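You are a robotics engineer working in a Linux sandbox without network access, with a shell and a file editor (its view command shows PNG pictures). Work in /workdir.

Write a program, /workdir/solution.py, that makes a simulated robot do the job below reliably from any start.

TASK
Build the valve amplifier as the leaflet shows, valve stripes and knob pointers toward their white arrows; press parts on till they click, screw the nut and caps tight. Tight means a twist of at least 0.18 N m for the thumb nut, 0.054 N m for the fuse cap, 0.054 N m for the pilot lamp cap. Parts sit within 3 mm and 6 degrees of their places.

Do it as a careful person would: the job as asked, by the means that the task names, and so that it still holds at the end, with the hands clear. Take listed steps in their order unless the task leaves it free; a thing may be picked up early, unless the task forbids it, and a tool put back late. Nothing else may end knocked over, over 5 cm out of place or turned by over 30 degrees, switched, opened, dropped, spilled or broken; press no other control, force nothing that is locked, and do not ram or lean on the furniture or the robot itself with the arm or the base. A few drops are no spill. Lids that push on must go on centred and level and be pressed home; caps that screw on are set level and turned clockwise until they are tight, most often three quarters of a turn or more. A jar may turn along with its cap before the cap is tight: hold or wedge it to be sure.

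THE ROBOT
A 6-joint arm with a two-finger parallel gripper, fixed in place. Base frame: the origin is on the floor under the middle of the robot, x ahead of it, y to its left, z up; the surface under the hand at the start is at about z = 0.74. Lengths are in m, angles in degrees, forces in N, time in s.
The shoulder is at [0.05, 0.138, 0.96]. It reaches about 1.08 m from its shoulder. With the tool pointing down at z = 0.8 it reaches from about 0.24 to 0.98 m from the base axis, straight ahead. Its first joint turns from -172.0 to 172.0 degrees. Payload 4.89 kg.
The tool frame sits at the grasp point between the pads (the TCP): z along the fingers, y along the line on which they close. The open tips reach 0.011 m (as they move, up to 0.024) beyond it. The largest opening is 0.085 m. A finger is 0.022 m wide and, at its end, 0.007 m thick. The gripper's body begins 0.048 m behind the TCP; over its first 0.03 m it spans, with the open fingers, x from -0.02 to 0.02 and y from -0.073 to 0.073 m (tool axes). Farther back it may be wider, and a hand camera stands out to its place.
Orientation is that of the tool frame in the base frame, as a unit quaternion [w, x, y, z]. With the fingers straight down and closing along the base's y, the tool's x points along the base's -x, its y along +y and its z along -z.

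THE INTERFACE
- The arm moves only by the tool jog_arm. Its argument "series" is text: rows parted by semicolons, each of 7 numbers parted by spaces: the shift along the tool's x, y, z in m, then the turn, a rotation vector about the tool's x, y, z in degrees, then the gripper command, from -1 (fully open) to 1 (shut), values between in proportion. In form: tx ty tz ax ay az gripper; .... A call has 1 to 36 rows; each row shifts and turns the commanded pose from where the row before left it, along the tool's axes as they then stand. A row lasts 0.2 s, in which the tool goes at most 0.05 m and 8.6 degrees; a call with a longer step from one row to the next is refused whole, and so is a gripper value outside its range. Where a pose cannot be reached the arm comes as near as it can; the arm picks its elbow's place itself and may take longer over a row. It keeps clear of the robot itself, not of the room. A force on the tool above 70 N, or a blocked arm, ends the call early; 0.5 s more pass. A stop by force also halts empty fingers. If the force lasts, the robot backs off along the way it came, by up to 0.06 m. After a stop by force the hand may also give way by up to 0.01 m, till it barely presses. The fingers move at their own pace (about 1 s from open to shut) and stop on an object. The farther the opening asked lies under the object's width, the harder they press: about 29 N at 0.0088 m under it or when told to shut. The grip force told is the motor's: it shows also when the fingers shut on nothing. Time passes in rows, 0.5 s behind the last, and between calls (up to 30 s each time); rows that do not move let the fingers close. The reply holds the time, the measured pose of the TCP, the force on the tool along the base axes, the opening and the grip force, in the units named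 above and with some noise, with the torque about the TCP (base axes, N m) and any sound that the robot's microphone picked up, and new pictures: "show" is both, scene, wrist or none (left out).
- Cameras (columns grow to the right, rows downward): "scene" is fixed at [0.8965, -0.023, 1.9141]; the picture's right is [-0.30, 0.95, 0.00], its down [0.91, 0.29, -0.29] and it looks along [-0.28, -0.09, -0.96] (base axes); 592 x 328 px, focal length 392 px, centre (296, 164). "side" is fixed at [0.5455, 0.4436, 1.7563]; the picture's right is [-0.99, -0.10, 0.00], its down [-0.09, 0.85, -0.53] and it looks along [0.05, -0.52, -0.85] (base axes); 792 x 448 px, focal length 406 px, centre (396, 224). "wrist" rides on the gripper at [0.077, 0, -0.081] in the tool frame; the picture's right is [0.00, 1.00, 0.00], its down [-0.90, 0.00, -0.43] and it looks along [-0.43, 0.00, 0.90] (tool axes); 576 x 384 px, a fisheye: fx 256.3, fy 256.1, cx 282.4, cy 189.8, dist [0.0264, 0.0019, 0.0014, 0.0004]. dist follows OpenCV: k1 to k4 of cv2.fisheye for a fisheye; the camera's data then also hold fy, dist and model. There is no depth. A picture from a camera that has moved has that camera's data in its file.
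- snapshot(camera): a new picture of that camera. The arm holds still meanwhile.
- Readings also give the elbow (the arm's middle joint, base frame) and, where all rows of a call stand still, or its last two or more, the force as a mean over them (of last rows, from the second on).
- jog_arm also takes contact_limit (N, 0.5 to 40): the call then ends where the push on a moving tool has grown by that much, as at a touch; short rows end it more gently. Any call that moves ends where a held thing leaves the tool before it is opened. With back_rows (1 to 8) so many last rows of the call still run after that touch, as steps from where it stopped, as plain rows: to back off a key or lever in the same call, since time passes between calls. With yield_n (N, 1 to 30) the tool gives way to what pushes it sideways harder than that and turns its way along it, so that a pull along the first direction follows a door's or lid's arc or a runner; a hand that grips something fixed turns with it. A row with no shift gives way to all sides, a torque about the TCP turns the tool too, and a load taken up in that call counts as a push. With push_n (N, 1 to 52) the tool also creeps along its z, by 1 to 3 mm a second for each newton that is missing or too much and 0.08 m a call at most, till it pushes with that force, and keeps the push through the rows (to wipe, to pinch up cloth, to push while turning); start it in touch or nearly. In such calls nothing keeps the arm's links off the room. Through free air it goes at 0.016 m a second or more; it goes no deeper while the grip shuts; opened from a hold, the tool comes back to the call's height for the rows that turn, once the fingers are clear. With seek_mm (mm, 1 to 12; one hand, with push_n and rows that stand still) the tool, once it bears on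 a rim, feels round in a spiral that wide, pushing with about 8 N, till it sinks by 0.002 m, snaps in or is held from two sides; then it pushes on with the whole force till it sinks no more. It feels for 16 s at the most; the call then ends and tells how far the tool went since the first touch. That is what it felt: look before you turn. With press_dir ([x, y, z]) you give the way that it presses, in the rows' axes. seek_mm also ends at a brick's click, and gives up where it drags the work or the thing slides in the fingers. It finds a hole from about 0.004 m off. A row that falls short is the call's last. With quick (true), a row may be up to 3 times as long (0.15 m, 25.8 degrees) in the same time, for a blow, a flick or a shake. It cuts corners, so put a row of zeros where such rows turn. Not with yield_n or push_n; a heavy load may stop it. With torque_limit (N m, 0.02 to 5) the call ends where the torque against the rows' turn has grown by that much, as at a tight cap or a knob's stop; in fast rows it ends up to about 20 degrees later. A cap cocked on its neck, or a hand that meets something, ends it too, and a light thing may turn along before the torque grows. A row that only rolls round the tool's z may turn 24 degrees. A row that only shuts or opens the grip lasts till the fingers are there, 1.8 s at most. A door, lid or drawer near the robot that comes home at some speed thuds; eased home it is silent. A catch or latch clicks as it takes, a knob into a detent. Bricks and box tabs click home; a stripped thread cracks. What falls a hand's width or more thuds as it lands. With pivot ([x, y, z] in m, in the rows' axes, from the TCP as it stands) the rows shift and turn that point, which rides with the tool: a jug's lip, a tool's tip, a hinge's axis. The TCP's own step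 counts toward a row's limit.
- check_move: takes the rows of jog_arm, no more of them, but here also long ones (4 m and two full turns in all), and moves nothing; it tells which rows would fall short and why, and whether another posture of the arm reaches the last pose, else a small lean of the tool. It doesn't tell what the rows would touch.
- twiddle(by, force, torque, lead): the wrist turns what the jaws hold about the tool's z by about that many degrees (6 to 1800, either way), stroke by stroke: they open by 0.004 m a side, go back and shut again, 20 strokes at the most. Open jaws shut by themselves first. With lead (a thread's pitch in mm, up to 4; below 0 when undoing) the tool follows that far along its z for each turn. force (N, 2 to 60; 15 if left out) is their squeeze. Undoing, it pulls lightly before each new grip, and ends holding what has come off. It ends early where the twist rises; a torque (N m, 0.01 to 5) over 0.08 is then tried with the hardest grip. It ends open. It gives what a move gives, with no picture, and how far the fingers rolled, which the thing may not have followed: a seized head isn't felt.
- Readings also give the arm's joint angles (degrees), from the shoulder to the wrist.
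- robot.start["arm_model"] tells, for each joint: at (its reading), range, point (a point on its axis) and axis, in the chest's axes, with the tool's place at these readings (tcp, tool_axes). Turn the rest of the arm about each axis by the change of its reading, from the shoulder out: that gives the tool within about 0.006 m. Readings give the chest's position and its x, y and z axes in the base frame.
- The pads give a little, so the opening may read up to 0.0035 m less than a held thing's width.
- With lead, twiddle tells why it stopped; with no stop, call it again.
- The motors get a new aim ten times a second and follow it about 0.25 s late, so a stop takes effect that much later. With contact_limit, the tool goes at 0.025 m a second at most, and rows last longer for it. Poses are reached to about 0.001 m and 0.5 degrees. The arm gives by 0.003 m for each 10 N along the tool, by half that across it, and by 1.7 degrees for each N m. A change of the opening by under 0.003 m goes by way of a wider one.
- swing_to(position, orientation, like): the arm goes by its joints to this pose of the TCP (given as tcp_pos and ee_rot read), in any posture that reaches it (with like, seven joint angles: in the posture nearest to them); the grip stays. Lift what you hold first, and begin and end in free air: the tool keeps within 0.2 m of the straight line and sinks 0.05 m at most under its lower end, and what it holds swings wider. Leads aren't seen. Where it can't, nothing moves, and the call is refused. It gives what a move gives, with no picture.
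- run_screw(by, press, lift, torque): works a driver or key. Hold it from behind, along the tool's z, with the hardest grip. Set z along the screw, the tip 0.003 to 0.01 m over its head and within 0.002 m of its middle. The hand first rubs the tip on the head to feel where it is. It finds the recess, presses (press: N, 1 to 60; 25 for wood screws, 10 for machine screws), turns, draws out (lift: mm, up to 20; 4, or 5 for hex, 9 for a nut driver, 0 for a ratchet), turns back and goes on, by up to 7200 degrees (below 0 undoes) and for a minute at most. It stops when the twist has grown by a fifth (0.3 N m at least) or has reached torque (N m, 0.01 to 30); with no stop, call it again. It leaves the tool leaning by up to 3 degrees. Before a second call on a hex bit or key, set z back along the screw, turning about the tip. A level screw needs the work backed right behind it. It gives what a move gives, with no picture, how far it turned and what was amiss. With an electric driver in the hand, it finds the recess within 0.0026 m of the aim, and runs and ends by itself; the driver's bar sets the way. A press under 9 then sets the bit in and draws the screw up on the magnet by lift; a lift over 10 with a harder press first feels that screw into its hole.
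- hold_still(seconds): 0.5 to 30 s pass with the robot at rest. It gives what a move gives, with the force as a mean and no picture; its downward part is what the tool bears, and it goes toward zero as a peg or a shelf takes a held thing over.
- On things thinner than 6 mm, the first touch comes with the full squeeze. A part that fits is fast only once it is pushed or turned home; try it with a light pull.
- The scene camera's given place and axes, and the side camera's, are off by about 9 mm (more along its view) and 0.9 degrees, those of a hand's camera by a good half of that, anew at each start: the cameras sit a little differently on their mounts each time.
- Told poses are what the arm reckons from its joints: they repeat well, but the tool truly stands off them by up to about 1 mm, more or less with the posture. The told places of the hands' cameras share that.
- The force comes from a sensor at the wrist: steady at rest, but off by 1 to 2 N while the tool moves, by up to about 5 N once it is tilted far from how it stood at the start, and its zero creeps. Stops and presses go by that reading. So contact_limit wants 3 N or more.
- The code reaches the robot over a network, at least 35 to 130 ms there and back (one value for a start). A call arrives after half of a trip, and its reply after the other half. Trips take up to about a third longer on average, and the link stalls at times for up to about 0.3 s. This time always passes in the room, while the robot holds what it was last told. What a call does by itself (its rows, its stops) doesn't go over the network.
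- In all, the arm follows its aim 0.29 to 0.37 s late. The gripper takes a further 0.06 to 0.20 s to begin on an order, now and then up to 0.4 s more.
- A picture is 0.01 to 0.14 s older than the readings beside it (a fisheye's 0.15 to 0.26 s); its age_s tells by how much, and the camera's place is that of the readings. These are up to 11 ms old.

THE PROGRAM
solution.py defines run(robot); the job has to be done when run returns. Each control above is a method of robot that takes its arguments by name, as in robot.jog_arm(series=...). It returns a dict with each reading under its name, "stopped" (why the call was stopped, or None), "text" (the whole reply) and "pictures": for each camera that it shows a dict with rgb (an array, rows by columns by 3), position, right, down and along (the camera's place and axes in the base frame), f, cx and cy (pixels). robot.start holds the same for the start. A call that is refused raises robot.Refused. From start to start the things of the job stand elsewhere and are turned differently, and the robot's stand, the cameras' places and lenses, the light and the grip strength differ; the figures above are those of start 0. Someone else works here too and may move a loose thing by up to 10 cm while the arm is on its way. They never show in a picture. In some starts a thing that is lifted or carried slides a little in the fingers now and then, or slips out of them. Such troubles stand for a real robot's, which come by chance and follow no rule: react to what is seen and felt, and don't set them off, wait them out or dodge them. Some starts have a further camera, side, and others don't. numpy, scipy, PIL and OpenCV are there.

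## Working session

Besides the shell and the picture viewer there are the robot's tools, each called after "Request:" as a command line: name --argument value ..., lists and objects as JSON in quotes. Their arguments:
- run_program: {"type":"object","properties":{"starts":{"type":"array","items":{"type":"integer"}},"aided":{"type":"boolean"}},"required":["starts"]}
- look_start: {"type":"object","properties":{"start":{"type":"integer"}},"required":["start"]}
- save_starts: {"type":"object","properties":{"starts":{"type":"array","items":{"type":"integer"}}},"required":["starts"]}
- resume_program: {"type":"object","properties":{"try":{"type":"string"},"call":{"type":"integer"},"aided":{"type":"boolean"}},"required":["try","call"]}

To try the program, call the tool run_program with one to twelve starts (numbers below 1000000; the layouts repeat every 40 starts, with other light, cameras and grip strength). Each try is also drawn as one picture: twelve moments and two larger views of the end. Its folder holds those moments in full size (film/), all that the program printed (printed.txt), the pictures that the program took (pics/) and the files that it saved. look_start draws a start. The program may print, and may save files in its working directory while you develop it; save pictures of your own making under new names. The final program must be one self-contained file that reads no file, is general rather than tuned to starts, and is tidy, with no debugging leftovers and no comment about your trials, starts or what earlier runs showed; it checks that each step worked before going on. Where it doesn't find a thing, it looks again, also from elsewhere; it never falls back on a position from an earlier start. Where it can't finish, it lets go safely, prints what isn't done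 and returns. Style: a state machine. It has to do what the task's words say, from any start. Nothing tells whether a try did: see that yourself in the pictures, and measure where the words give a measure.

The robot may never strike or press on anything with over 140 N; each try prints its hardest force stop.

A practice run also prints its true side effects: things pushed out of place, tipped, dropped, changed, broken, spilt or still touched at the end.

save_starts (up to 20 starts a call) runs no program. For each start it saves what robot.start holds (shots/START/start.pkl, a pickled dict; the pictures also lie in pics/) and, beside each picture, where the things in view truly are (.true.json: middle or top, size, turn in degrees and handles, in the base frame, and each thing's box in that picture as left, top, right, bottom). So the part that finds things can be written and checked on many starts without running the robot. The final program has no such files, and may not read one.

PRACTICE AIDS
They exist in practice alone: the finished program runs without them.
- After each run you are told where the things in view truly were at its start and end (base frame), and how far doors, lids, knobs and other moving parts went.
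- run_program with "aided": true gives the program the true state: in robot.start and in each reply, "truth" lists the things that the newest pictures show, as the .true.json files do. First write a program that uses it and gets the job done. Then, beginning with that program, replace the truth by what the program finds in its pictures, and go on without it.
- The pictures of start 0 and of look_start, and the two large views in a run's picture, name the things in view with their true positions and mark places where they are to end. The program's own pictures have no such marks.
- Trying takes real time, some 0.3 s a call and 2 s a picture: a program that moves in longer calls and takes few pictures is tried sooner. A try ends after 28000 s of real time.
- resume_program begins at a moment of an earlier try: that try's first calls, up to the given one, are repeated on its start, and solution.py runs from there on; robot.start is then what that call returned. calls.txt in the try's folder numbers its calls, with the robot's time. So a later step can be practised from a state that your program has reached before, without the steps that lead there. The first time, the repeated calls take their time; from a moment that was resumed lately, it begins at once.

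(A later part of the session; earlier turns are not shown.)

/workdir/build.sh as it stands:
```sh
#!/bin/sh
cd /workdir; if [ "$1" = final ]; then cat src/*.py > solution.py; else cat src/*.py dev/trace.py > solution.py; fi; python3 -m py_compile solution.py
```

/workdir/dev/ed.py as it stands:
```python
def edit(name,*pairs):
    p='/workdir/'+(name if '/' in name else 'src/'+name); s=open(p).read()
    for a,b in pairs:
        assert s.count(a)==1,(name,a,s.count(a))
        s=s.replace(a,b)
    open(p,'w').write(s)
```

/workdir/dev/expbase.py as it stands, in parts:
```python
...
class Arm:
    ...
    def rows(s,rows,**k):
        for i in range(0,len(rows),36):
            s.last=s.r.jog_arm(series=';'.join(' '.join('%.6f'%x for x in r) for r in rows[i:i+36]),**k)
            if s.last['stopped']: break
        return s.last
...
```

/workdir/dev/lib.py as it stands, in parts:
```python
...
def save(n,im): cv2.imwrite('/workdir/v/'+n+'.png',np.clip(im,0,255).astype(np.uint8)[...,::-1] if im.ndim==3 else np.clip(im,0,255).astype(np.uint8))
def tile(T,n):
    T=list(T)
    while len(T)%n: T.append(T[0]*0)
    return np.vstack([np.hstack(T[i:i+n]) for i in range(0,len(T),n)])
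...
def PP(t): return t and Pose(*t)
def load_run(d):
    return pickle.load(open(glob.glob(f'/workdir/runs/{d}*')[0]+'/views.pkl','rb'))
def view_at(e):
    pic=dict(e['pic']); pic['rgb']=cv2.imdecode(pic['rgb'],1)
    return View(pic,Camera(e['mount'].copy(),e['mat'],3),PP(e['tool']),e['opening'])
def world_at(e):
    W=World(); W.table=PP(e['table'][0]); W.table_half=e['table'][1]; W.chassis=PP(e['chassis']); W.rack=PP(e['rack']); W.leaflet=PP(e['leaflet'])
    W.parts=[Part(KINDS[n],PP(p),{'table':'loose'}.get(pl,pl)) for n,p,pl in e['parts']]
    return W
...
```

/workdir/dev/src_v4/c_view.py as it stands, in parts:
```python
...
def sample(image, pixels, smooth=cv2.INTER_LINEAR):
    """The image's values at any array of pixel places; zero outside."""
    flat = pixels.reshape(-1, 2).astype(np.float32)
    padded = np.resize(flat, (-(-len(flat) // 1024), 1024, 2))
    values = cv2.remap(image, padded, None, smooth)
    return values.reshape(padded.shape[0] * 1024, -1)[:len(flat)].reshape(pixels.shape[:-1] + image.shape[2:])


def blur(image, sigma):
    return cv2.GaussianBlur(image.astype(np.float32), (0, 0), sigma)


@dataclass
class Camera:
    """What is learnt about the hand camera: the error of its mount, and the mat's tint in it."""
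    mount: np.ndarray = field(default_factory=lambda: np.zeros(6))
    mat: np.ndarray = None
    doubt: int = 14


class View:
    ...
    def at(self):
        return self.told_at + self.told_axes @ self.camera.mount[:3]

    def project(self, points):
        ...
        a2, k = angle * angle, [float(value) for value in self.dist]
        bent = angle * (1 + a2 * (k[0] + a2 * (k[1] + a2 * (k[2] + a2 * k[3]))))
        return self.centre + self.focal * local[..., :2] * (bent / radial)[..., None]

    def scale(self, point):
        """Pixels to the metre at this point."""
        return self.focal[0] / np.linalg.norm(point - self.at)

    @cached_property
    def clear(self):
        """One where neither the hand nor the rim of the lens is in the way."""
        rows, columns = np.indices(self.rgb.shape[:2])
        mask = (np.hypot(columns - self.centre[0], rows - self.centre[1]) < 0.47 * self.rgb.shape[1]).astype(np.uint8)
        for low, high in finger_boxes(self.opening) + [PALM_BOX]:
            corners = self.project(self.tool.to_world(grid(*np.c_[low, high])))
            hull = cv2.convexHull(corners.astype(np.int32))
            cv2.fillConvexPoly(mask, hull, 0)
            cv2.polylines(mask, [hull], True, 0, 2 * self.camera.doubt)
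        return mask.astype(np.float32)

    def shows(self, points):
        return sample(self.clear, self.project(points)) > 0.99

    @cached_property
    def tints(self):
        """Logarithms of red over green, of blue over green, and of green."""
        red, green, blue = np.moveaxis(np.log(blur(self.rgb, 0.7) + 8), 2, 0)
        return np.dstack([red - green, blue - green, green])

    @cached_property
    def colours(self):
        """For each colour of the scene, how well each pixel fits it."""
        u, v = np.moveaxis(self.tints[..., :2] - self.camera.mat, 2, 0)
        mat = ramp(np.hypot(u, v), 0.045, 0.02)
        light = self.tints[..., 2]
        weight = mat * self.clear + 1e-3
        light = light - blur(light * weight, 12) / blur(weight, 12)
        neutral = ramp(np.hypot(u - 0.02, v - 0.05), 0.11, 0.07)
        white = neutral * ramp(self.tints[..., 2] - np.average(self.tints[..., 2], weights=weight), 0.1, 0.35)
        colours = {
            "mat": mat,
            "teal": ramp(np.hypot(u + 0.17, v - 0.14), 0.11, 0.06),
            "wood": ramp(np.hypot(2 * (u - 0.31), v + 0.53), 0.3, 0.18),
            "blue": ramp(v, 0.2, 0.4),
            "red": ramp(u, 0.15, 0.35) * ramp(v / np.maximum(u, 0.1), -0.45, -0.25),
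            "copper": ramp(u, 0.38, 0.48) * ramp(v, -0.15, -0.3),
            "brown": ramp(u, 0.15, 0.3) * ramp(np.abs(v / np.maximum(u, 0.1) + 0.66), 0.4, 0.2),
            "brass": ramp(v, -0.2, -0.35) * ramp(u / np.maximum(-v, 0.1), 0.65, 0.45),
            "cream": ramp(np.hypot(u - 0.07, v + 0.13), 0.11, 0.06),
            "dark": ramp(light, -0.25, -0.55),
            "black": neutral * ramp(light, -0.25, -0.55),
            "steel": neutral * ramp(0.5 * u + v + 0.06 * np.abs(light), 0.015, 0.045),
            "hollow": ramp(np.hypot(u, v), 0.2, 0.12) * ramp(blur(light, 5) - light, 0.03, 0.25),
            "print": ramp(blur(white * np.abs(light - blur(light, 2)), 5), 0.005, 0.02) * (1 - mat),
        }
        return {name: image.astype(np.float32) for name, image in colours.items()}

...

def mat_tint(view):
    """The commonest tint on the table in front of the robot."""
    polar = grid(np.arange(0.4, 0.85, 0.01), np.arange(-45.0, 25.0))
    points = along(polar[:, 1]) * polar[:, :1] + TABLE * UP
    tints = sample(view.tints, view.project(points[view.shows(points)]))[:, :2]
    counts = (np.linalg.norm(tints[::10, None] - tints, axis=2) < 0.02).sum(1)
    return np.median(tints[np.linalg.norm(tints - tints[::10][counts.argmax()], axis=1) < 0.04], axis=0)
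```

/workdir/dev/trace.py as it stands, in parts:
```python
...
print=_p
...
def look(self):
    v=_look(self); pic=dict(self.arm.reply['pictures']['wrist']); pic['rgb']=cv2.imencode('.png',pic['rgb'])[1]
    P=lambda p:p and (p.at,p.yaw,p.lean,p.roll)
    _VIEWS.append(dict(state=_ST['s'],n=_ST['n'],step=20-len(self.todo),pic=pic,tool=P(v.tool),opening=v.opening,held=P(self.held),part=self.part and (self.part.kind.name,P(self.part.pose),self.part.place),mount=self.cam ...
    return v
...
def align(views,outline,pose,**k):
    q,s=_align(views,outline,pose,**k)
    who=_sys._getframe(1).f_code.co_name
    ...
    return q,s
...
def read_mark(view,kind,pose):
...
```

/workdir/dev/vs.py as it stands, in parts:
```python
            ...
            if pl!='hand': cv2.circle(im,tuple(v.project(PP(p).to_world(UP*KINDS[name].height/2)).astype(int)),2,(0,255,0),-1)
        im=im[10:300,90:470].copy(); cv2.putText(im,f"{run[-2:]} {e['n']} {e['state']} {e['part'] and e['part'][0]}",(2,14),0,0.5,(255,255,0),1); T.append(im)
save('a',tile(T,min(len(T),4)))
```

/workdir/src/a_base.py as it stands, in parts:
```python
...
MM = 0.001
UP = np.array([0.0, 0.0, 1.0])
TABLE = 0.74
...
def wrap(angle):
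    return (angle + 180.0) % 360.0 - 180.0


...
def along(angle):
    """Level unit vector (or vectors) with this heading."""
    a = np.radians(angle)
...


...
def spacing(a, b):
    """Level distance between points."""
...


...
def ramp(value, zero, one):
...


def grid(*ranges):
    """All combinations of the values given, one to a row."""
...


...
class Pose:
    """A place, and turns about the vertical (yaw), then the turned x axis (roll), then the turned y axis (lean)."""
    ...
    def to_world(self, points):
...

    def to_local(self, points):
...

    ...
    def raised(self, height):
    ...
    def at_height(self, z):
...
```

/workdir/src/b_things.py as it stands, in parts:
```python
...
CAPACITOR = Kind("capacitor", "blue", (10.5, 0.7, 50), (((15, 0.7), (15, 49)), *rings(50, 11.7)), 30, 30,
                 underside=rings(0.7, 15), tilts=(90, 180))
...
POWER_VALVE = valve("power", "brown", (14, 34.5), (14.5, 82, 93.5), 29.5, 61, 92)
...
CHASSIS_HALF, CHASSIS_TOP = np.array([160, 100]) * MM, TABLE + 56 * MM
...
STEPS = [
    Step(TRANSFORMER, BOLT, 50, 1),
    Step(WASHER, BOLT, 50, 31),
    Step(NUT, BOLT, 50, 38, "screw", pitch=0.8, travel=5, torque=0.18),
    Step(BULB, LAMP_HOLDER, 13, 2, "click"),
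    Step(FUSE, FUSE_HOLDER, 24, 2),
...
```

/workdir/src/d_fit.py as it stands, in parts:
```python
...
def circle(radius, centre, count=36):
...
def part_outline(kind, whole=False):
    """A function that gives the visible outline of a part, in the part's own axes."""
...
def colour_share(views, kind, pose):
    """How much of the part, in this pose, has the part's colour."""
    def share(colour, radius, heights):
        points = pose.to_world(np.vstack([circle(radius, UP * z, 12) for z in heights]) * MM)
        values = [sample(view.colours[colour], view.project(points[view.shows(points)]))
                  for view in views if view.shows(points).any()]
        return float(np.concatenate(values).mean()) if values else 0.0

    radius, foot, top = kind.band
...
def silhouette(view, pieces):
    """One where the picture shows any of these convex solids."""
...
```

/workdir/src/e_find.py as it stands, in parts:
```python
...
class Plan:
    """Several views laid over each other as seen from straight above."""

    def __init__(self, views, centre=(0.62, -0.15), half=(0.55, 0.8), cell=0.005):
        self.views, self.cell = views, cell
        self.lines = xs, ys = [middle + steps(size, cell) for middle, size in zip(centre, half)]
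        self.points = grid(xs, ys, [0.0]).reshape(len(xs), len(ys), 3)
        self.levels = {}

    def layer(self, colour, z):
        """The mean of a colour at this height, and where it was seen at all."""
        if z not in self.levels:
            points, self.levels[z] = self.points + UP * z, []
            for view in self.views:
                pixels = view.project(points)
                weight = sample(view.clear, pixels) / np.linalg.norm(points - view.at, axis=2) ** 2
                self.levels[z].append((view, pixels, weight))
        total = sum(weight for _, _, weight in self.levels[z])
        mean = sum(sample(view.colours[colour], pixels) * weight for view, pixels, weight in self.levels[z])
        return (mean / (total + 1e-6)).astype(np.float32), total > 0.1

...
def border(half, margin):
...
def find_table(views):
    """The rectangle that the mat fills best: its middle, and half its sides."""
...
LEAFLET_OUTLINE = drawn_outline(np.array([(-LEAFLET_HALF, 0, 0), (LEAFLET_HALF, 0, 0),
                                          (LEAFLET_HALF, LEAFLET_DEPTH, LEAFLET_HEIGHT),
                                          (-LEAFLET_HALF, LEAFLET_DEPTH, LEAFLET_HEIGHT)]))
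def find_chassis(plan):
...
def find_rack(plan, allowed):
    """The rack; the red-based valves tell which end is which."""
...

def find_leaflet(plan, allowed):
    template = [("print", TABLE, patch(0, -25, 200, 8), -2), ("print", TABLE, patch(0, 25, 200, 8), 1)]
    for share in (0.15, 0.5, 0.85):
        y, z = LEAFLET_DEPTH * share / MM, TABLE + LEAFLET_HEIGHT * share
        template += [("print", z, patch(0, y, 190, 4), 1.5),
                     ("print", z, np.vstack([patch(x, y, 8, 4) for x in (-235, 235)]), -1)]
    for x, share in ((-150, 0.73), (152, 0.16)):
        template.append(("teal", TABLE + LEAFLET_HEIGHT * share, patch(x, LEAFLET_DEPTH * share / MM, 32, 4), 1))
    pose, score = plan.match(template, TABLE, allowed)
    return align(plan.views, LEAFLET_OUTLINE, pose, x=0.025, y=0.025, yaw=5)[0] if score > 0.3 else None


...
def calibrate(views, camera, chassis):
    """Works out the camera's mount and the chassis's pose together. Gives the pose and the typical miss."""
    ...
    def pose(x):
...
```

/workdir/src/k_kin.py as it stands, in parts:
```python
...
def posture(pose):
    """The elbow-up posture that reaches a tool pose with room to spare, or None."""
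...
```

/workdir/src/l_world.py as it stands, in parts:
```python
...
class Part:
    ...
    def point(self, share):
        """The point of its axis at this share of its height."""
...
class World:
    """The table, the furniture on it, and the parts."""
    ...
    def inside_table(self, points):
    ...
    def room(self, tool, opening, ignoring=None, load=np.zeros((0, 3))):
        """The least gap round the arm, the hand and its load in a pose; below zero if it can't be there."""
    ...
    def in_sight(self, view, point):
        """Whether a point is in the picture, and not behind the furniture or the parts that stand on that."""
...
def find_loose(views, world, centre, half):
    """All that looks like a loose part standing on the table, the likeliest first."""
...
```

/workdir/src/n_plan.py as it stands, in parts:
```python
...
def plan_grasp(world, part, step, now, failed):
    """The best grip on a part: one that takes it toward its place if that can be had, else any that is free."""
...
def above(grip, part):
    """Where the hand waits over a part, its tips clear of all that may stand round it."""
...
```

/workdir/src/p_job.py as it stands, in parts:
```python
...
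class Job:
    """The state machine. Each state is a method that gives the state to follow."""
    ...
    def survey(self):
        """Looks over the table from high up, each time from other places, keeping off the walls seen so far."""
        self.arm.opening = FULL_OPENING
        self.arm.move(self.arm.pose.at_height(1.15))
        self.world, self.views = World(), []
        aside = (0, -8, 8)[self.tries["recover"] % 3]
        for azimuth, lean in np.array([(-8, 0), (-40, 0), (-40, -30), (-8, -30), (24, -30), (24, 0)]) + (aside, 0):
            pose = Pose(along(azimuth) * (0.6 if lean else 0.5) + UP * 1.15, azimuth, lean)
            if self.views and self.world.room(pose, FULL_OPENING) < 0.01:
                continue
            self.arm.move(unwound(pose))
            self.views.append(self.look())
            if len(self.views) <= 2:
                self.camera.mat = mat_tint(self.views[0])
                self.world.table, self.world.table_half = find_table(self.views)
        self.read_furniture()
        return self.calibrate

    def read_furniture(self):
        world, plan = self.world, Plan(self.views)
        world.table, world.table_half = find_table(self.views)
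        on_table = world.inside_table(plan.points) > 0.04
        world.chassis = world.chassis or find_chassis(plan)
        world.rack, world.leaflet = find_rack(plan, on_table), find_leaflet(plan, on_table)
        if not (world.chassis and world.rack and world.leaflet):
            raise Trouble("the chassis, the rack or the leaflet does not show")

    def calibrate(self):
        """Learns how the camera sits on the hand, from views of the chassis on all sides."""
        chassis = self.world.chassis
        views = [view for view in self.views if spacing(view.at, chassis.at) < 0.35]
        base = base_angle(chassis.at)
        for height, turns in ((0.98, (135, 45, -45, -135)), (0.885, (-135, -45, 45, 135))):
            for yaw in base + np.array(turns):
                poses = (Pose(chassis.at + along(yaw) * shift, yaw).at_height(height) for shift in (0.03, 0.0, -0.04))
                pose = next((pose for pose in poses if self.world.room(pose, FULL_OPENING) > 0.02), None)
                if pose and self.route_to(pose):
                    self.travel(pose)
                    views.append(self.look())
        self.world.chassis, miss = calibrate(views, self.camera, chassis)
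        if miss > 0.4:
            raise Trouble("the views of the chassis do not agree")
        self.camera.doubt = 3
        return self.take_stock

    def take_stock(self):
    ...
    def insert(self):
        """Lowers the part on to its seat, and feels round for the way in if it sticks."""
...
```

View /workdir/v/a.png

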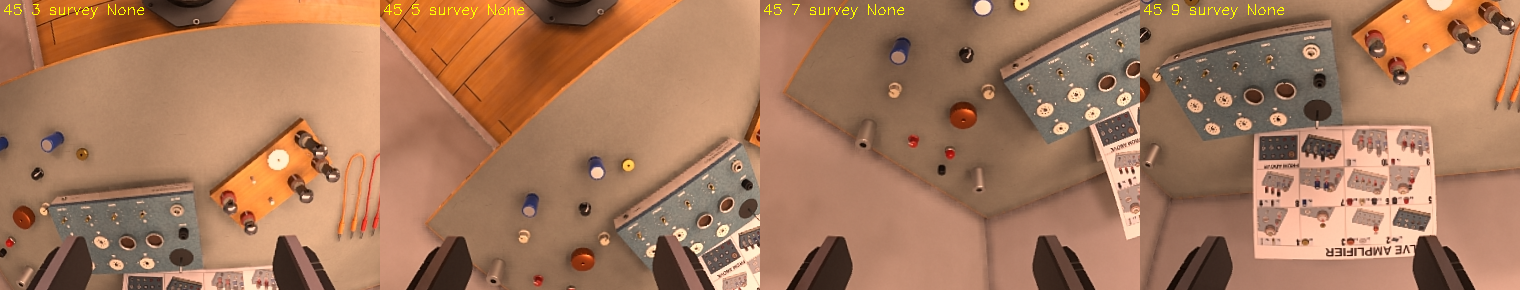

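```bash
cd /workdir && cat > dev/stock.py <<'E'
exec(open('/workdir/dev/lib.py').read())
def survey_of(run):
    R=load_run(run); S=[e for e in R if e['state']=='survey']; e1=next(e for e in R if e['state'] not in('survey','calibrate'))
    cam=Camera(e1['mount'].copy(),e1['mat'],3); V=[]
    for e in S:
        v=view_at(e); v.camera=cam; V.append(v)
    W=world_at(e1); W.parts=[p for p in W.parts if p.place=='rack']
    return R,V,W
if __name__=='__main__':
  T=[]
  for run in sys.argv[1:]:
    R,V,W=survey_of(run); print(run,V[0].camera.mat)
    for p in find_loose(V,W,(0.62,-0.25),(0.55,0.7))[:16]:
        mid=p.point(0.7); vs=sorted((v for v in V if W.in_sight(v,mid)),key=lambda v:-v.scale(mid))[:3]
        print(f'  {p.kind.name} {p.pose.at[:2].round(3)} s{p.score:.2f} col{colour_share(vs,p.kind,p.pose):.2f} n{len(vs)}')
    v=V[2]; T+=[v.rgb[:260,60:440]]+[np.dstack([v.colours[c][:260,60:440]*255]*3) for c in('mat','black','steel','cream')]
  save('a',tile(T,5))
E
python3 dev/stock.py 029_start45 029_start48
```

```text
029_start45 [ 0.26280314 -0.24270648]
  transformer [ 0.675 -0.528] s0.77 col0.98 n3
  lamp cap [ 0.754 -0.635] s0.67 col0.85 n3
  thumb nut [ 0.547 -0.303] s0.65 col0.79 n3
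  capacitor [ 0.479 -0.509] s0.62 col0.67 n3
  cream knob [ 0.535 -0.592] s0.57 col0.78 n3
  red knob [ 0.664 -0.672] s0.56 col0.97 n3
  capacitor [ 0.502 -0.354] s0.54 col0.46 n3
  cream knob [ 0.663 -0.453] s0.51 col0.74 n3
  cream knob [ 0.792 -0.699] s0.50 col0.35 n3
  black knob [ 0.57  -0.436] s0.37 col0.33 n3
  shield [ 0.872 -0.634] s0.33 col0.88 n3
  shield [1.057 0.158] s0.31 col0.64 n3
  shield [1.063 0.355] s0.31 col0.88 n3
  shield [ 1.06  -0.411] s0.30 col0.80 n3
  shield [1.062 0.305] s0.30 col0.85 n3
  shield [ 1.028 -0.724] s0.26 col0.81 n3
029_start48 [ 0.01303706 -0.07248878]
  transformer [ 0.765 -0.405] s0.54 col0.99 n3
  capacitor [ 0.787 -0.287] s0.50 col0.68 n3
  shield [ 0.65 -0.27] s0.44 col0.68 n3
  lamp cap [ 0.465 -0.503] s0.43 col0.81 n3
  fuse cap [ 0.639 -0.585] s0.43 col0.79 n3
  lamp cap [ 0.878 -0.372] s0.41 col0.77 n3
  thumb nut [ 0.604 -0.022] s0.38 col0.36 n3
  cream knob [ 0.673 -0.511] s0.35 col0.94 n3
  black knob [ 0.608 -0.465] s0.34 col0.65 n3
  fuse cap [ 0.706 -0.215] s0.32 col0.60 n2
  cream knob [ 0.86  -0.573] s0.32 col0.70 n3
  shield [1.095 0.37 ] s0.31 col0.62 n2
  shield [1.098 0.329] s0.30 col0.71 n3
  shield [1.121 0.256] s0.29 col1.00 n3
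  shield [1.111 0.13 ] s0.28 col0.88 n3
  shield [ 0.966 -0.303] s0.28 col0.46 n1
```

View /workdir/v/a.png

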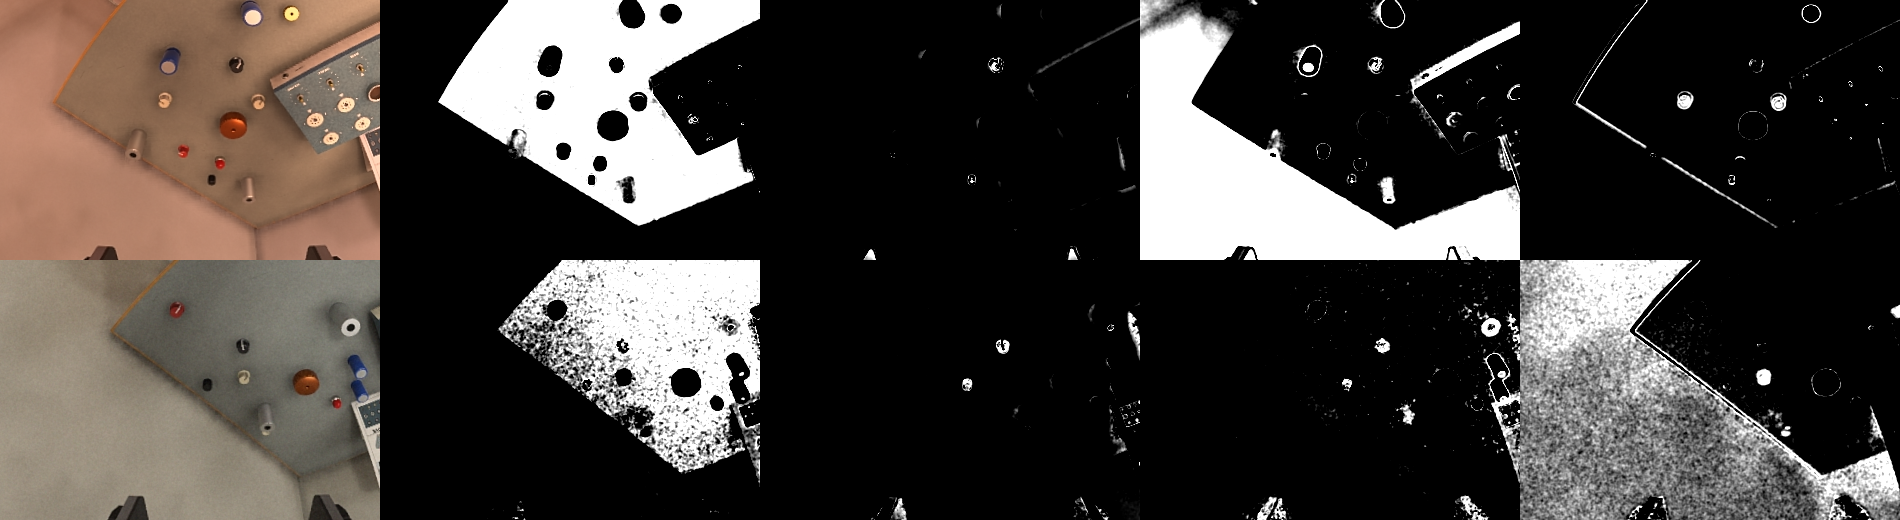

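```bash
cd /workdir && cat > dev/light.py <<'E'
exec(open('/workdir/dev/stock.py').read().split("if __name__")[0])
import re
seen=set(); rows=[]
for d in sorted(glob.glob('runs/02[2-9]_*'))+sorted(glob.glob('runs/03*')):
    k=d.split('start')[1]
    if k in seen: continue
    try: R,V,W=survey_of(d[5:]+'' ) if len(glob.glob(d+'*'))==1 else survey_of(d[5:]+'/../'+d[5:])
    except Exception as e: continue
    seen.add(k); v=V[1]; m=(blur(v.colours['mat'],3)>0.5)&(v.clear>0); m=ndimage.binary_erosion(m,iterations=5)
    g=v.rgb[...,1].astype(np.float32); t=v.tints
    noise=np.std((t[...,1]-blur(t[...,1],4))[m]); spread=[np.ptp(np.percentile(blur(t[...,i],4)[m],[2,98])) for i in(0,1)]
    st=[l for l in open(d+'/trace.txt') if ' stock ' in l]; sc=[float(x) for x in re.findall(r':(\d\.\d+)',st[0])] if st else []
    rows.append((k,*v.camera.mat,np.median(g[m]),noise,*spread,len(sc),np.mean(sc[:3])))
A=np.array([r[1:] for r in rows]); print(len(A)); print('u v green noise spreadu spreadv n top3'); print(np.percentile(A,[0,5,25,50,75,95,100],axis=0).round(3))
for r in rows:
    if r[7]<11 or r[8]<0.66: print(r[0],np.round(r[1:],3))
E
python3 dev/light.py; python3 - <<'E'
exec(open('/workdir/dev/lib.py').read())
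R=load_run('029_start48'); e=R[-1]; W=world_at(e); print(e['n'],W.table,W.table_half,W.leaflet,W.chassis)
print([(p.kind.name,p.pose.at.round(3)) for p in W.loose])
t=PP(e['tool']); 
for z in (t.at[2],0.9,0.95,1.0): print(z,W.room(t.at_height(z),0.039),posture(t.at_height(z)) and posture(t.at_height(z)).elbow)
part=[p for p in W.loose if p.kind is CAPACITOR][0]; g=plan_grasp(W,part,STEPS[12],t,()); print(g)
a=above(g.pose,part)
for z in np.arange(a.at[2],1.0,0.02): q=a.at_height(z); print(round(z,3),round(W.room(q,g.opening),4),posture(q) and round(posture(q).elbow))
E
grep -A3 "#318\|#320" runs/029_start48/trace.txt | head -12 | cut -c1-150
```

```text
49
u v green noise spreadu spreadv n top3
[[-7.800e-02 -2.430e-01  1.040e+02  4.000e-03  2.300e-02  2.000e-02
   3.000e+00  4.730e-01]
 [-4.800e-02 -1.290e-01  1.050e+02  5.000e-03  2.400e-02  2.000e-02
   8.400e+00  5.660e-01]
 [-2.200e-02 -1.060e-01  1.140e+02  5.000e-03  2.600e-02  2.200e-02
   1.100e+01  7.170e-01]
 [-1.100e-02 -8.600e-02  1.240e+02  5.000e-03  2.700e-02  2.400e-02
   1.200e+01  7.370e-01]
 [ 1.100e-02 -6.800e-02  1.300e+02  6.000e-03  2.800e-02  2.500e-02
   1.200e+01  7.670e-01]
 [ 3.600e-02 -3.900e-02  1.404e+02  8.000e-03  3.000e-02  2.800e-02
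   1.300e+01  7.910e-01]
 [ 2.630e-01 -3.300e-02  1.540e+02  8.000e-03  3.100e-02  3.000e-02
   1.400e+01  8.570e-01]]
8 [-7.80e-02 -5.60e-02  1.54e+02  4.00e-03  2.60e-02  2.30e-02  9.00e+00
  5.57e-01]
24 [-5.50e-02 -1.22e-01  1.14e+02  5.00e-03  2.70e-02  2.70e-02  1.00e+01
  7.20e-01]
28 [-3.70e-02 -3.70e-02  1.32e+02  7.00e-03  2.80e-02  2.50e-02  8.00e+00
  5.80e-01]
36 [-1.50e-02 -7.10e-02  1.25e+02  5.00e-03  2.50e-02  2.40e-02  1.10e+01
  6.20e-01]
45 [ 2.63e-01 -2.43e-01  1.36e+02  5.00e-03  2.70e-02  2.50e-02  9.00e+00
  6.97e-01]
48 [ 1.30e-02 -7.20e-02  1.28e+02  8.00e-03  2.60e-02  2.70e-02  3.00e+00
  4.73e-01]
53 [-1.40e-02 -7.60e-02  1.33e+02  6.00e-03  2.60e-02  2.80e-02  7.00e+00
  5.30e-01]
318 Pose(at=array([0.7918913 , 0.01591107, 0.74      ]), yaw=np.float64(0.5), lean=0.0, roll=0.0) [0.39  0.639] Pose(at=array([ 0.88007377, -0.04061371,  0.74      ]), yaw=np.float64(-131.87811936693643), lean=np.float64(0.0), roll=np.float64(0.0)) Pose(at=array([ 0.78899594, -0.05580545,  0.79600933]), yaw=np.float64(-90.7716789355855), lean=0.0, roll=0.0)
[('shield', array([ 0.653, -0.27 ,  0.74 ])), ('capacitor', array([ 0.861, -0.307,  0.74 ])), ('shield', array([ 0.792, -0.533,  0.74 ])), ('black knob', array([ 0.813, -0.562,  0.74 ]))]
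0.8864 0.017496403977995123 78.12364454909059
0.9 0.03109640397799518 77.28840078295121
0.95 0.08109640397799511 73.62321784098341
1.0 0.13109640397799516 68.96932630584837
Grasp(pose=Pose(at=array([ 0.85972281, -0.31609286,  0.78988377]), yaw=np.float64(83.35120361057574), lean=-32, roll=0.0), opening=0.046, direct=False, tilt=0.0, righted=0.0)
0.842 0.0019 20
0.862 0.0019 17
0.882 -1.0 None
0.902 -1.0 None
0.922 -1.0 None
0.942 -1.0 None
0.962 -1.0 None
0.982 -1.0 None
12 capacitor approach #318 t966 r664 at[0.786 0.012 0.886] y31 l-0 w38.8 part[0.861 -0.307 0.740] s0.56
   TROUBLE there is no free way
12 capacitor recover #318 t966 r670 at[0.786 0.012 0.886] y31 l-0 w38.8
12 capacitor approach #320 t975 r672 at[0.786 0.013 0.900] y31 l-0 w46.8 part[0.861 -0.307 0.740] s0.56
   TROUBLE there is no free way
12 capacitor recover #320 t975 r678 at[0.786 0.013 0.900] y31 l-0 w46.8
12 capacitor approach #322 t983 r680 at[0.786 0.013 0.900] y31 l-0 w54.7 part[0.861 -0.307 0.740] s0.56
   TROUBLE there is no free way
12 capacitor recover #322 t983 r686 at[0.786 0.013 0.900] y31 l-0 w54.7
```

```bash
cd /workdir && python3 - <<'E'
exec(open('/workdir/dev/stock.py').read().split("if __name__")[0])
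R,V,W=survey_of('029_start48'); T=[]
print([e['state'] for e in R[:16]].count('calibrate'))
for v in V[2:6]:
    im=v.rgb.copy(); pts,_=LEAFLET_OUTLINE(v,W.leaflet)
    for p in v.project(W.leaflet.to_world(pts)): cv2.circle(im,tuple(p.astype(int)),1,(255,0,0),-1)
    T.append(im[:330,60:520])
for v in V[2:6]: T.append(np.dstack([v.colours['print']*255,v.colours['mat']*120,v.colours['teal']*255])[:330,60:520])
save('a',tile(T,4))
plan=Plan(V); print(find_leaflet(plan,W.inside_table(plan.points)>0.04))
E
```

```text
8
Pose(at=array([ 0.89878215, -0.06274016,  0.74      ]), yaw=np.float64(-125.52529493787506), lean=np.float64(0.0), roll=np.float64(0.0))
```

View /workdir/v/a.png

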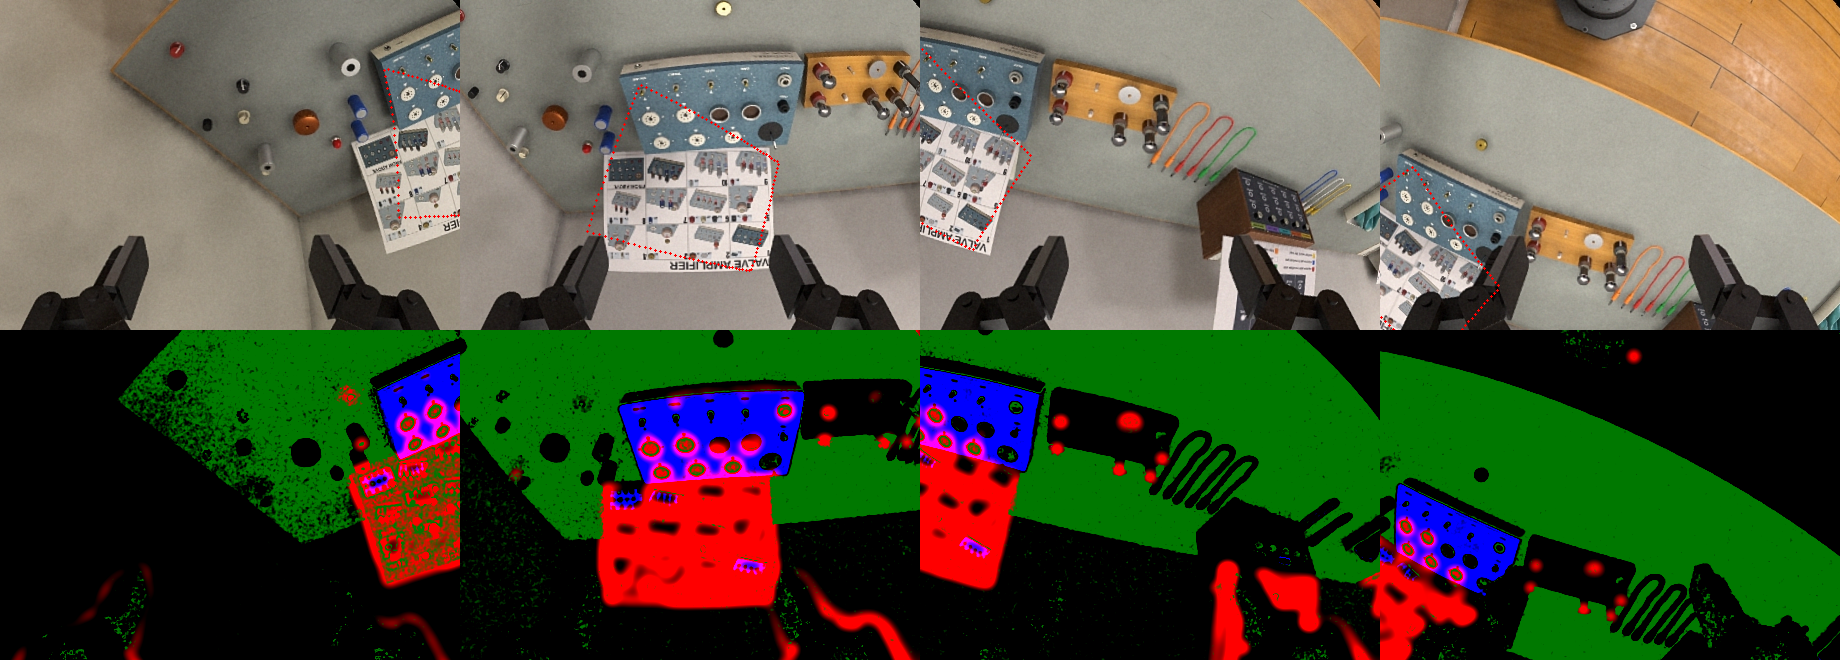

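```bash
cd /workdir && grep -A6 "approach #353\|approach #421" runs/029_start74/trace.txt | cut -c1-150; grep -h "power valve aim" runs/02[3-9]*/trace.txt | sed 's/.* w\([0-9.]*\) .*/\1/' | sort -n | uniq -c | awk '{printf "%s×%s ",$2,$1}'; python3 - <<'E'
exec(open('/workdir/dev/lib.py').read())
R=load_run('029_start74'); T=[]
for n in (322,331,339,353,355,423):
    e=min(R,key=lambda e:abs(e['n']-n)); v=view_at(e); print(e['n'],e['opening'],e['state'])
    im=cv2.resize(v.rgb[110:320,190:380],None,fx=1.6,fy=1.6,interpolation=cv2.INTER_CUBIC); cv2.putText(im,f"{e['n']} {e['state']}",(2,14),0,0.5,(255,255,0),1); T.append(im)
save('a',tile(T,6))
E
```

```text
15 power valve approach #353 t1014 r732 at[0.581 0.032 0.991] y-71 l0 w85.1 part[0.607 -0.224 0.784] s0.46
15 power valve search #355 t1018 r735 at[0.606 -0.224 0.913] y-76 l0 w45.2
15 power valve search #357 t1023 r737 at[0.756 -0.388 0.990] y-27 l0 w85.1
15 power valve search #359 t1028 r739 at[0.779 -0.043 0.990] y69 l0 w85.1
15 power valve search #361 t1035 r743 at[0.610 -0.570 0.989] y-116 l0 w85.1
15 power valve search #363 t1041 r745 at[0.855 -0.178 0.990] y-12 l-11 w85.1
15 power valve search #365 t1046 r748 at[0.592 0.154 0.990] y88 l-0 w85.1
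--
15 power valve approach #421 t1191 r825 at[0.797 -0.365 0.992] y-97 l0 w85.1 part[0.603 -0.219 0.784] s0.42
15 power valve search #423 t1195 r828 at[0.603 -0.219 0.912] y-82 l-0 w45.2
15 power valve search #425 t1201 r831 at[0.752 -0.006 0.991] y-0 l-0 w85.1
15 power valve finish #425 t1201 r831 at[0.752 -0.006 0.991] y-0 l-0 w85.1
15 power valve report #426 t1202 r832 at[0.752 -0.006 1.050] y-0 l-0 w85.1
not done: the power valve is not fitted
not done: the small valve is not fitted
27.5×1 29.0×1 29.2×5 29.5×3 29.7×1 29.9×21 30.0×42 30.1×12 322 0.0301 insert
331 0.0455 approach
339 0.0275 aim
353 0.0851 search
355 0.0452 approach
423 0.0452 approach
```

View /workdir/v/a.png

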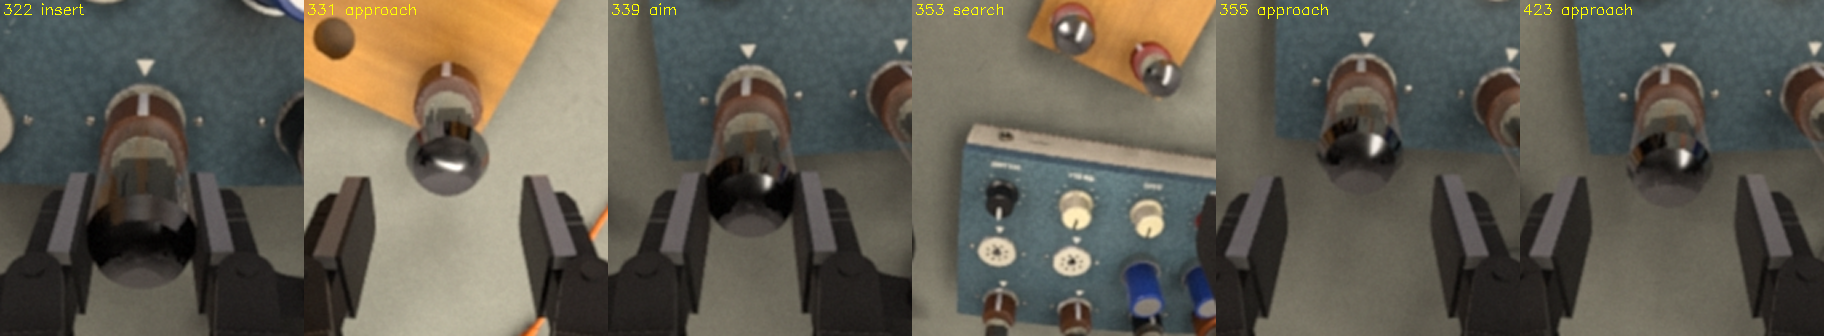

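```bash
cd /workdir && python3 - <<'E'
exec(open('/workdir/dev/lib.py').read())
R=load_run('029_start74')
for n in (322,331,339,355,423):
    e=min(R,key=lambda e:abs(e['n']-n)); v=view_at(e); W=world_at(e); W.clutter=lambda p:np.zeros(p.shape[:-1])
    k=POWER_VALVE; p=PP(e['part'][1])
    if n==339:
        h=PP(e['held']); p=Pose(v.tool.to_world(h.at),v.tool.yaw).raised(-0.008); q,s=align([v],part_outline(k),p,x=0.002,y=0.001,z=0.016,pull=0.03); print('held',(q.at-p.at)*1e3,s,read_mark(v,k,q)[1]); continue
    if n==322: continue
    q,s=align([v],part_outline(k),p,x=0.008,y=0.008)
    print(n,p.at.round(4),W.in_sight(v,p.to_world(UP*k.height*0.7)),q.at.round(4),round(s,2),round(colour_share([v],k,q),2),read_mark(v,k,q)[1],[(x.kind.name,x.place) for x in W.parts if spacing(x.pose.at,p.at)<0.03])
    pts=q.to_world(circle(14.5,UP*25,12)*MM); print((sample(v.tints,v.project(pts))[:,:2]-v.camera.mat).round(2).T)
E
```

```text
331 [0.6782 0.2336 0.7474] True [0.6784 0.2339 0.7474] 0.71 0.23 0.7226450443267822 [('power valve', 'rack')]
[[ 0.12  0.48  0.38  0.24  0.11  0.04  0.29  0.12  0.2   0.26  0.36  0.47]
 [ 0.04 -0.67 -0.38 -0.06 -0.02  0.05 -0.3  -0.09 -0.04 -0.11 -0.31 -0.49]]
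held [  0.4031723    0.77179588 -14.618773  ] 0.5193392654911431 0.8538880944252014
355 [ 0.6069 -0.2241  0.7836] True [ 0.6061 -0.2211  0.7836] 0.47 0.07 0.7531809210777283 [('power valve', 'loose')]
[[ 0.06  0.3   0.32  0.25  0.13  0.08 -0.01  0.04  0.1   0.22  0.28  0.3 ]
 [ 0.05 -0.06 -0.11 -0.08 -0.01 -0.    0.03 -0.    0.01 -0.03 -0.1  -0.11]]
423 [ 0.6033 -0.2192  0.7841] True [ 0.6063 -0.2211  0.7841] 0.46 0.09 0.7942754030227661 [('power valve', 'loose')]
[[ 0.08  0.33  0.3   0.22  0.1   0.01  0.02  0.04  0.12  0.23  0.27  0.33]
 [ 0.05 -0.09 -0.1  -0.04 -0.01  0.01  0.   -0.   -0.01 -0.04 -0.1  -0.12]]
```

```bash
cd /workdir && python3 - <<'E'
exec(open('/workdir/dev/ed.py').read())
edit('c_view.py',('''@dataclass
class Camera:
    """What is learnt about the hand camera: the error of its mount, and the mat's tint in it."""
    mount: np.ndarray = field(default_factory=lambda: np.zeros(6))
    mat: np.ndarray = None
    doubt: int = 14
''','''MAT_TINT = (-0.011, -0.086)   # in white light


@dataclass
class Camera:
    """What is learnt about the hand camera: the error of its mount, and the colour cast of its pictures."""
    mount: np.ndarray = field(default_factory=lambda: np.zeros(6))
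    cast: np.ndarray = field(default_factory=lambda: np.zeros(2))
    doubt: int = 14   # in pixels, how far things may show from where they are reckoned to
'''),
('''    @cached_property
    def tints(self):
        """Logarithms of red over green, of blue over green, and of green."""
        red, green, blue = np.moveaxis(np.log(blur(self.rgb, 0.7) + 8), 2, 0)
        return np.dstack([red - green, blue - green, green])
''','''    def tints(self):
        """Logarithms of red over green and of blue over green, both counted from the mat's, and of green."""
        gains = np.exp(-np.insert(self.camera.cast, 1, 0), dtype=np.float32)
        red, green, blue = np.moveaxis(np.log(blur(self.rgb, 0.7) * gains + 8), 2, 0)
        return red - green - MAT_TINT[0], blue - green - MAT_TINT[1], green
'''),
('''        u, v = np.moveaxis(self.tints[..., :2] - self.camera.mat, 2, 0)
        mat = ramp(np.hypot(u, v), 0.045, 0.02)
        light = self.tints[..., 2]
        weight = mat * self.clear + 1e-3
        light = light - blur(light * weight, 12) / blur(weight, 12)
''','''        u, v, green = self.tints()
        mat = ramp(np.hypot(u, v), 0.045, 0.02)
        weight = mat * self.clear + 1e-3
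        light = green - blur(green * weight, 12) / blur(weight, 12)
'''),
("ramp(self.tints[..., 2] - np.average(self.tints[..., 2], weights=weight), 0.1, 0.35)","ramp(green - np.average(green, weights=weight), 0.1, 0.35)"),
('''ramp(u, 0.15, 0.3) * ramp(np.abs(v / np.maximum(u, 0.1) + 0.66), 0.4, 0.2)''','''ramp(u, 0.13, 0.26) * ramp(np.abs(v / np.maximum(u, 0.1) + 0.6), 0.55, 0.35)'''),
('''    tints = sample(view.tints, view.project(points[view.shows(points)]))[:, :2]
''','''    tints = sample(np.dstack(view.tints()[:2]), view.project(points[view.shows(points)]))
'''))
edit('d_fit.py',('''        values = [sample(view.colours[colour], view.project(points[view.shows(points)]))
                  for view in views if view.shows(points).any()]
        return float(np.concatenate(values).mean()) if values else 0.0
''','''        values = []
        for view in views:
            shown = view.shows(points)
            if kind.mark == "stripe":   # the far side of a valve's base is behind its glass
                distances = np.linalg.norm(points - view.at, axis=1).reshape(-1, 12)
                shown &= (distances < np.median(distances, axis=1, keepdims=True)).ravel()
            values += list(sample(view.colours[colour], view.project(points))[shown])
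        return float(np.mean(values)) if values else 0.0
'''))
edit('e_find.py',('''    """Several views laid over each other as seen from straight above."""

    def __init__(self, views, centre=(0.62, -0.15), half=(0.55, 0.8), cell=0.005):
        self.views, self.cell = views, cell
''','''    """Several views laid over each other as seen from straight above, but for what the `hidden` solids cover."""

    def __init__(self, views, centre=(0.62, -0.15), half=(0.55, 0.8), cell=0.005, hidden=()):
        self.views, self.cell = views, cell
        self.masks = [view.clear * (1 - silhouette(view, hidden)) for view in views]
'''),
('''            for view in self.views:
                pixels = view.project(points)
                weight = sample(view.clear, pixels) / np''','''            for view, mask in zip(self.views, self.masks):
                pixels = view.project(points).astype(np.float32)
                weight = sample(mask, pixels) / np'''),
('''def find_leaflet(plan, allowed):
''','''def find_leaflet(views, chassis, allowed):
    """The leaflet; the chassis is left out of the pictures, as its fittings look like print."""
    plan = Plan(views, hidden=[chassis.to_world(np.vstack([border(CHASSIS_HALF, 0.006) - UP * z for z in (0, 0.056)]))])
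'''),
("return align(plan.views, LEAFLET_OUTLINE","return align(views, LEAFLET_OUTLINE"))
edit('p_job.py',('''            if len(self.views) <= 2:
                self.camera.mat = mat_tint(self.views[0])
''','''            if len(self.views) <= 2:
                for _ in range(3 if len(self.views) == 1 else 0):
                    self.camera.cast += mat_tint(self.views[0])
'''.replace('''            if len(self.views) <= 2:
                for _ in range(3 if len(self.views) == 1 else 0):
                    self.camera.cast += mat_tint(self.views[0])
''','''            if len(self.views) == 1:
                balance(self.camera, self.views[0])
            if len(self.views) <= 2:
''')),
('''        world.rack, world.leaflet = find_rack(plan, on_table), find_leaflet(plan, on_table)
''','''        world.rack = find_rack(plan, on_table)
        world.leaflet = world.chassis and find_leaflet(self.views, world.chassis, on_table)
'''))
s=open('src/c_view.py').read(); i=s.index('def mat_tint')
open('src/c_view.py','w').write(s[:i]+'''def balance(camera, view):
    """Sets the camera's cast so that the commonest tint on the table in front of the robot is the mat's."""
    polar = grid(np.arange(0.4, 0.85, 0.01), np.arange(-45.0, 25.0))
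    points = along(polar[:, 1]) * polar[:, :1] + TABLE * UP
    for _ in range(3):
        tints = sample(np.dstack(view.tints()[:2]), view.project(points[view.shows(points)]))
        commonest = tints[::10][(np.linalg.norm(tints[::10, None] - tints, axis=2) < 0.02).sum(1).argmax()]
        camera.cast = camera.cast + np.median(tints[np.linalg.norm(tints - commonest, axis=1) < 0.04], axis=0)
''')
edit('dev/trace.py',("mat=self.camera.mat","cast=self.camera.cast"))
edit('dev/lib.py',("Camera(e['mount'].copy(),e['mat'],3)","cam_of(e)"),("def view_at","def cam_of(e): return Camera(e['mount'].copy(),e['cast'] if 'cast' in e else (e['mat']-MAT_TINT)*1.065,3)\ndef view_at"),
("glob.glob(f'/workdir/runs/{d}*')[0]","sorted(glob.glob(f'/workdir/runs/{d}*'))[0]"))
edit('dev/stock.py',("Camera(e1['mount'].copy(),e1['mat'],3)","cam_of(e1)"),("V[0].camera.mat","V[0].camera.cast"))
E
cat > dev/boot.py <<'E'
# replays survey + calibration + stock on recorded views, with an optional extra cast
exec(open('/workdir/dev/lib.py').read())
import os
cv2.setNumThreads(1)
def boot(run,gain=(1,1,1),near=0.35):
    R=load_run(run); cam=Camera()
    def V(e):
        v=view_at(e); v.camera=cam; v.rgb=np.clip(v.rgb*np.array(gain),0,255).astype(np.uint8); return v
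    job=Job.__new__(Job); job.world=W=World(); job.camera=cam; job.views=S=[V(e) for e in R if e['state']=='survey']; balance(cam,S[0])
    job.read_furniture(); ch=W.chassis
    W.chassis,miss=calibrate([v for v in S if spacing(v.at,ch.at)<near]+[V(e) for e in R if e['state']=='calibrate'],cam,ch); cam.doubt=3
    job.take_stock(); return R,S,W,cam,miss
if __name__=='__main__':
    gain=eval(os.environ.get('G','(1,1,1)'))
    for run in sys.argv[1:]:
        try: R,S,W,cam,miss=boot(run,gain,float(os.environ.get('NEAR',0.35)))
        except Trouble as t: print(run,'TROUBLE',t); continue
        old=world_at(R[-1]); L=W.leaflet; sc=sorted((p.score for p in W.loose),reverse=True)
        rel=W.table.to_local(L.at)
        print(run[4:].replace('start',''),f'n{len(sc)} top{np.mean(sc[:3]):.2f} leaf s{align(S,LEAFLET_OUTLINE,L)[1]:.2f} d{spacing(L.at,old.leaflet.at)*1e3:.0f},{wrap(L.yaw-old.leaflet.yaw):.0f} face{wrap(L.yaw+90-W.table.yaw):.0f} back{(W.table_half[0]-rel[0])*1e3:.0f} tab{np.abs(W.table_half-old.table_half).max()*1e3:.0f}',flush=True)
E
export OMP_NUM_THREADS=1 OPENBLAS_NUM_THREADS=1; python3 dev/boot.py 029_start45 029_start48 & NEAR=0.6 python3 dev/boot.py 029_start48 029_start53 025_start28; wait
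```

```text
Traceback (most recent call last):
  File "/workdir/dev/boot.py", line 16, in <module>
    try: R,S,W,cam,miss=boot(run,gain,float(os.environ.get('NEAR',0.35)))
                        ~~~~^^^^^^^^^^^^^^^^^^^^^^^^^^^^^^^^^^^^^^^^^^^^^
  File "/workdir/dev/boot.py", line 9, in boot
    job=Job.__new__(Job); job.world=W=World(); job.camera=cam; job.views=S=[V(e) for e in R if e['state']=='survey']; balance(cam,S[0])
                                                                            ~^^^
  File "/workdir/dev/boot.py", line 8, in V
    v=view_at(e); v.camera=cam; v.rgb=np.clip(v.rgb*np.array(gain),0,255).astype(np.uint8); return v
  File "<string>", line 33, in view_at
  File "<string>", line 30, in cam_of
TypeError: unsupported operand type(s) for -: 'NoneType' and 'tuple'
Traceback (most recent call last):
  File "/workdir/dev/boot.py", line 16, in <module>
    try: R,S,W,cam,miss=boot(run,gain,float(os.environ.get('NEAR',0.35)))
                        ~~~~^^^^^^^^^^^^^^^^^^^^^^^^^^^^^^^^^^^^^^^^^^^^^
  File "/workdir/dev/boot.py", line 9, in boot
    job=Job.__new__(Job); job.world=W=World(); job.camera=cam; job.views=S=[V(e) for e in R if e['state']=='survey']; balance(cam,S[0])
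                                                                            ~^^^
  File "/workdir/dev/boot.py", line 8, in V
    v=view_at(e); v.camera=cam; v.rgb=np.clip(v.rgb*np.array(gain),0,255).astype(np.uint8); return v
  File "<string>", line 33, in view_at
  File "<string>", line 30, in cam_of
TypeError: unsupported operand type(s) for -: 'NoneType' and 'tuple'
```

```bash
cd /workdir && sed -i "s/else (e\['mat'\]-MAT_TINT)\*1.065,3)/else np.zeros(2) if e['mat'] is None else (e['mat']-MAT_TINT)*1.065,3)/" dev/lib.py; export OMP_NUM_THREADS=1 OPENBLAS_NUM_THREADS=1; python3 dev/boot.py 029_start45 029_start48 029_start53 & NEAR=0.6 python3 dev/boot.py 029_start48 029_start53 025_start28 | sed 's/^/far /'; wait
```

```text
029_start45 TROUBLE the chassis, the rack or the leaflet does not show
48 n4 top0.47 leaf s0.46 d107,37 face-5 back243 tab0
53 n7 top0.53 leaf s0.57 d0,0 face-3 back193 tab0
far 48 n12 top0.80 leaf s0.53 d119,36 face-5 back225 tab6
far 53 n12 top0.74 leaf s0.71 d1,2 face-2 back187 tab3
far 28 n11 top0.75 leaf s0.72 d4,-1 face-1 back203 tab6
```

```bash
cd /workdir && sed -i 's/spacing(view.at, chassis.at) < 0.35\]/spacing(view.at, chassis.at) < 0.6]/' src/p_job.py && sed -i "s/near=0.35/near=0.6/; s/'NEAR',0.35/'NEAR',0.6/" dev/boot.py && python3 - <<'E'
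exec(open('/workdir/dev/lib.py').read())
R=load_run('029_start45'); cam=Camera(); S=[view_at(e) for e in R if e['state']=='survey']
for v in S: v.camera=cam
balance(cam,S[0]); print(cam.cast)
W=World(); W.table,W.table_half=find_table(S); plan=Plan(S); on=W.inside_table(plan.points)>0.04
ch=find_chassis(plan); print(ch,find_rack(plan,on),ch and find_leaflet(S,ch,on))
v=S[3]; g=np.exp(-np.insert(cam.cast,1,0)); u,w,_=v.tints()
print('paper',v.rgb[250,250],u[250,250],w[250,250],'rack',v.rgb[50,380],u[50,380],w[50,380])
save('a',tile([x[:280,90:480] for x in (v.rgb,v.rgb*g,np.dstack([v.colours['print']*255,v.colours['mat']*120,v.colours['teal']*255]),np.dstack([v.colours['wood']*255,v.colours['black']*255,v.colours['steel']*255]))],4))
E
```

```text
[ 0.28763774 -0.16715756]
Pose(at=array([ 0.74552495, -0.25494003,  0.796     ]), yaw=np.float64(-92.8204343934913), lean=np.float64(0.0), roll=np.float64(0.0)) Pose(at=array([0.66228146, 0.07195674, 0.762     ]), yaw=np.float64(-55.460801777872234), lean=np.float64(0.0), roll=np.float64(0.0)) None
paper [221 166 142] 0.015894257 0.085999526 rack [255 147  66] 0.26410183 -0.5025291
```

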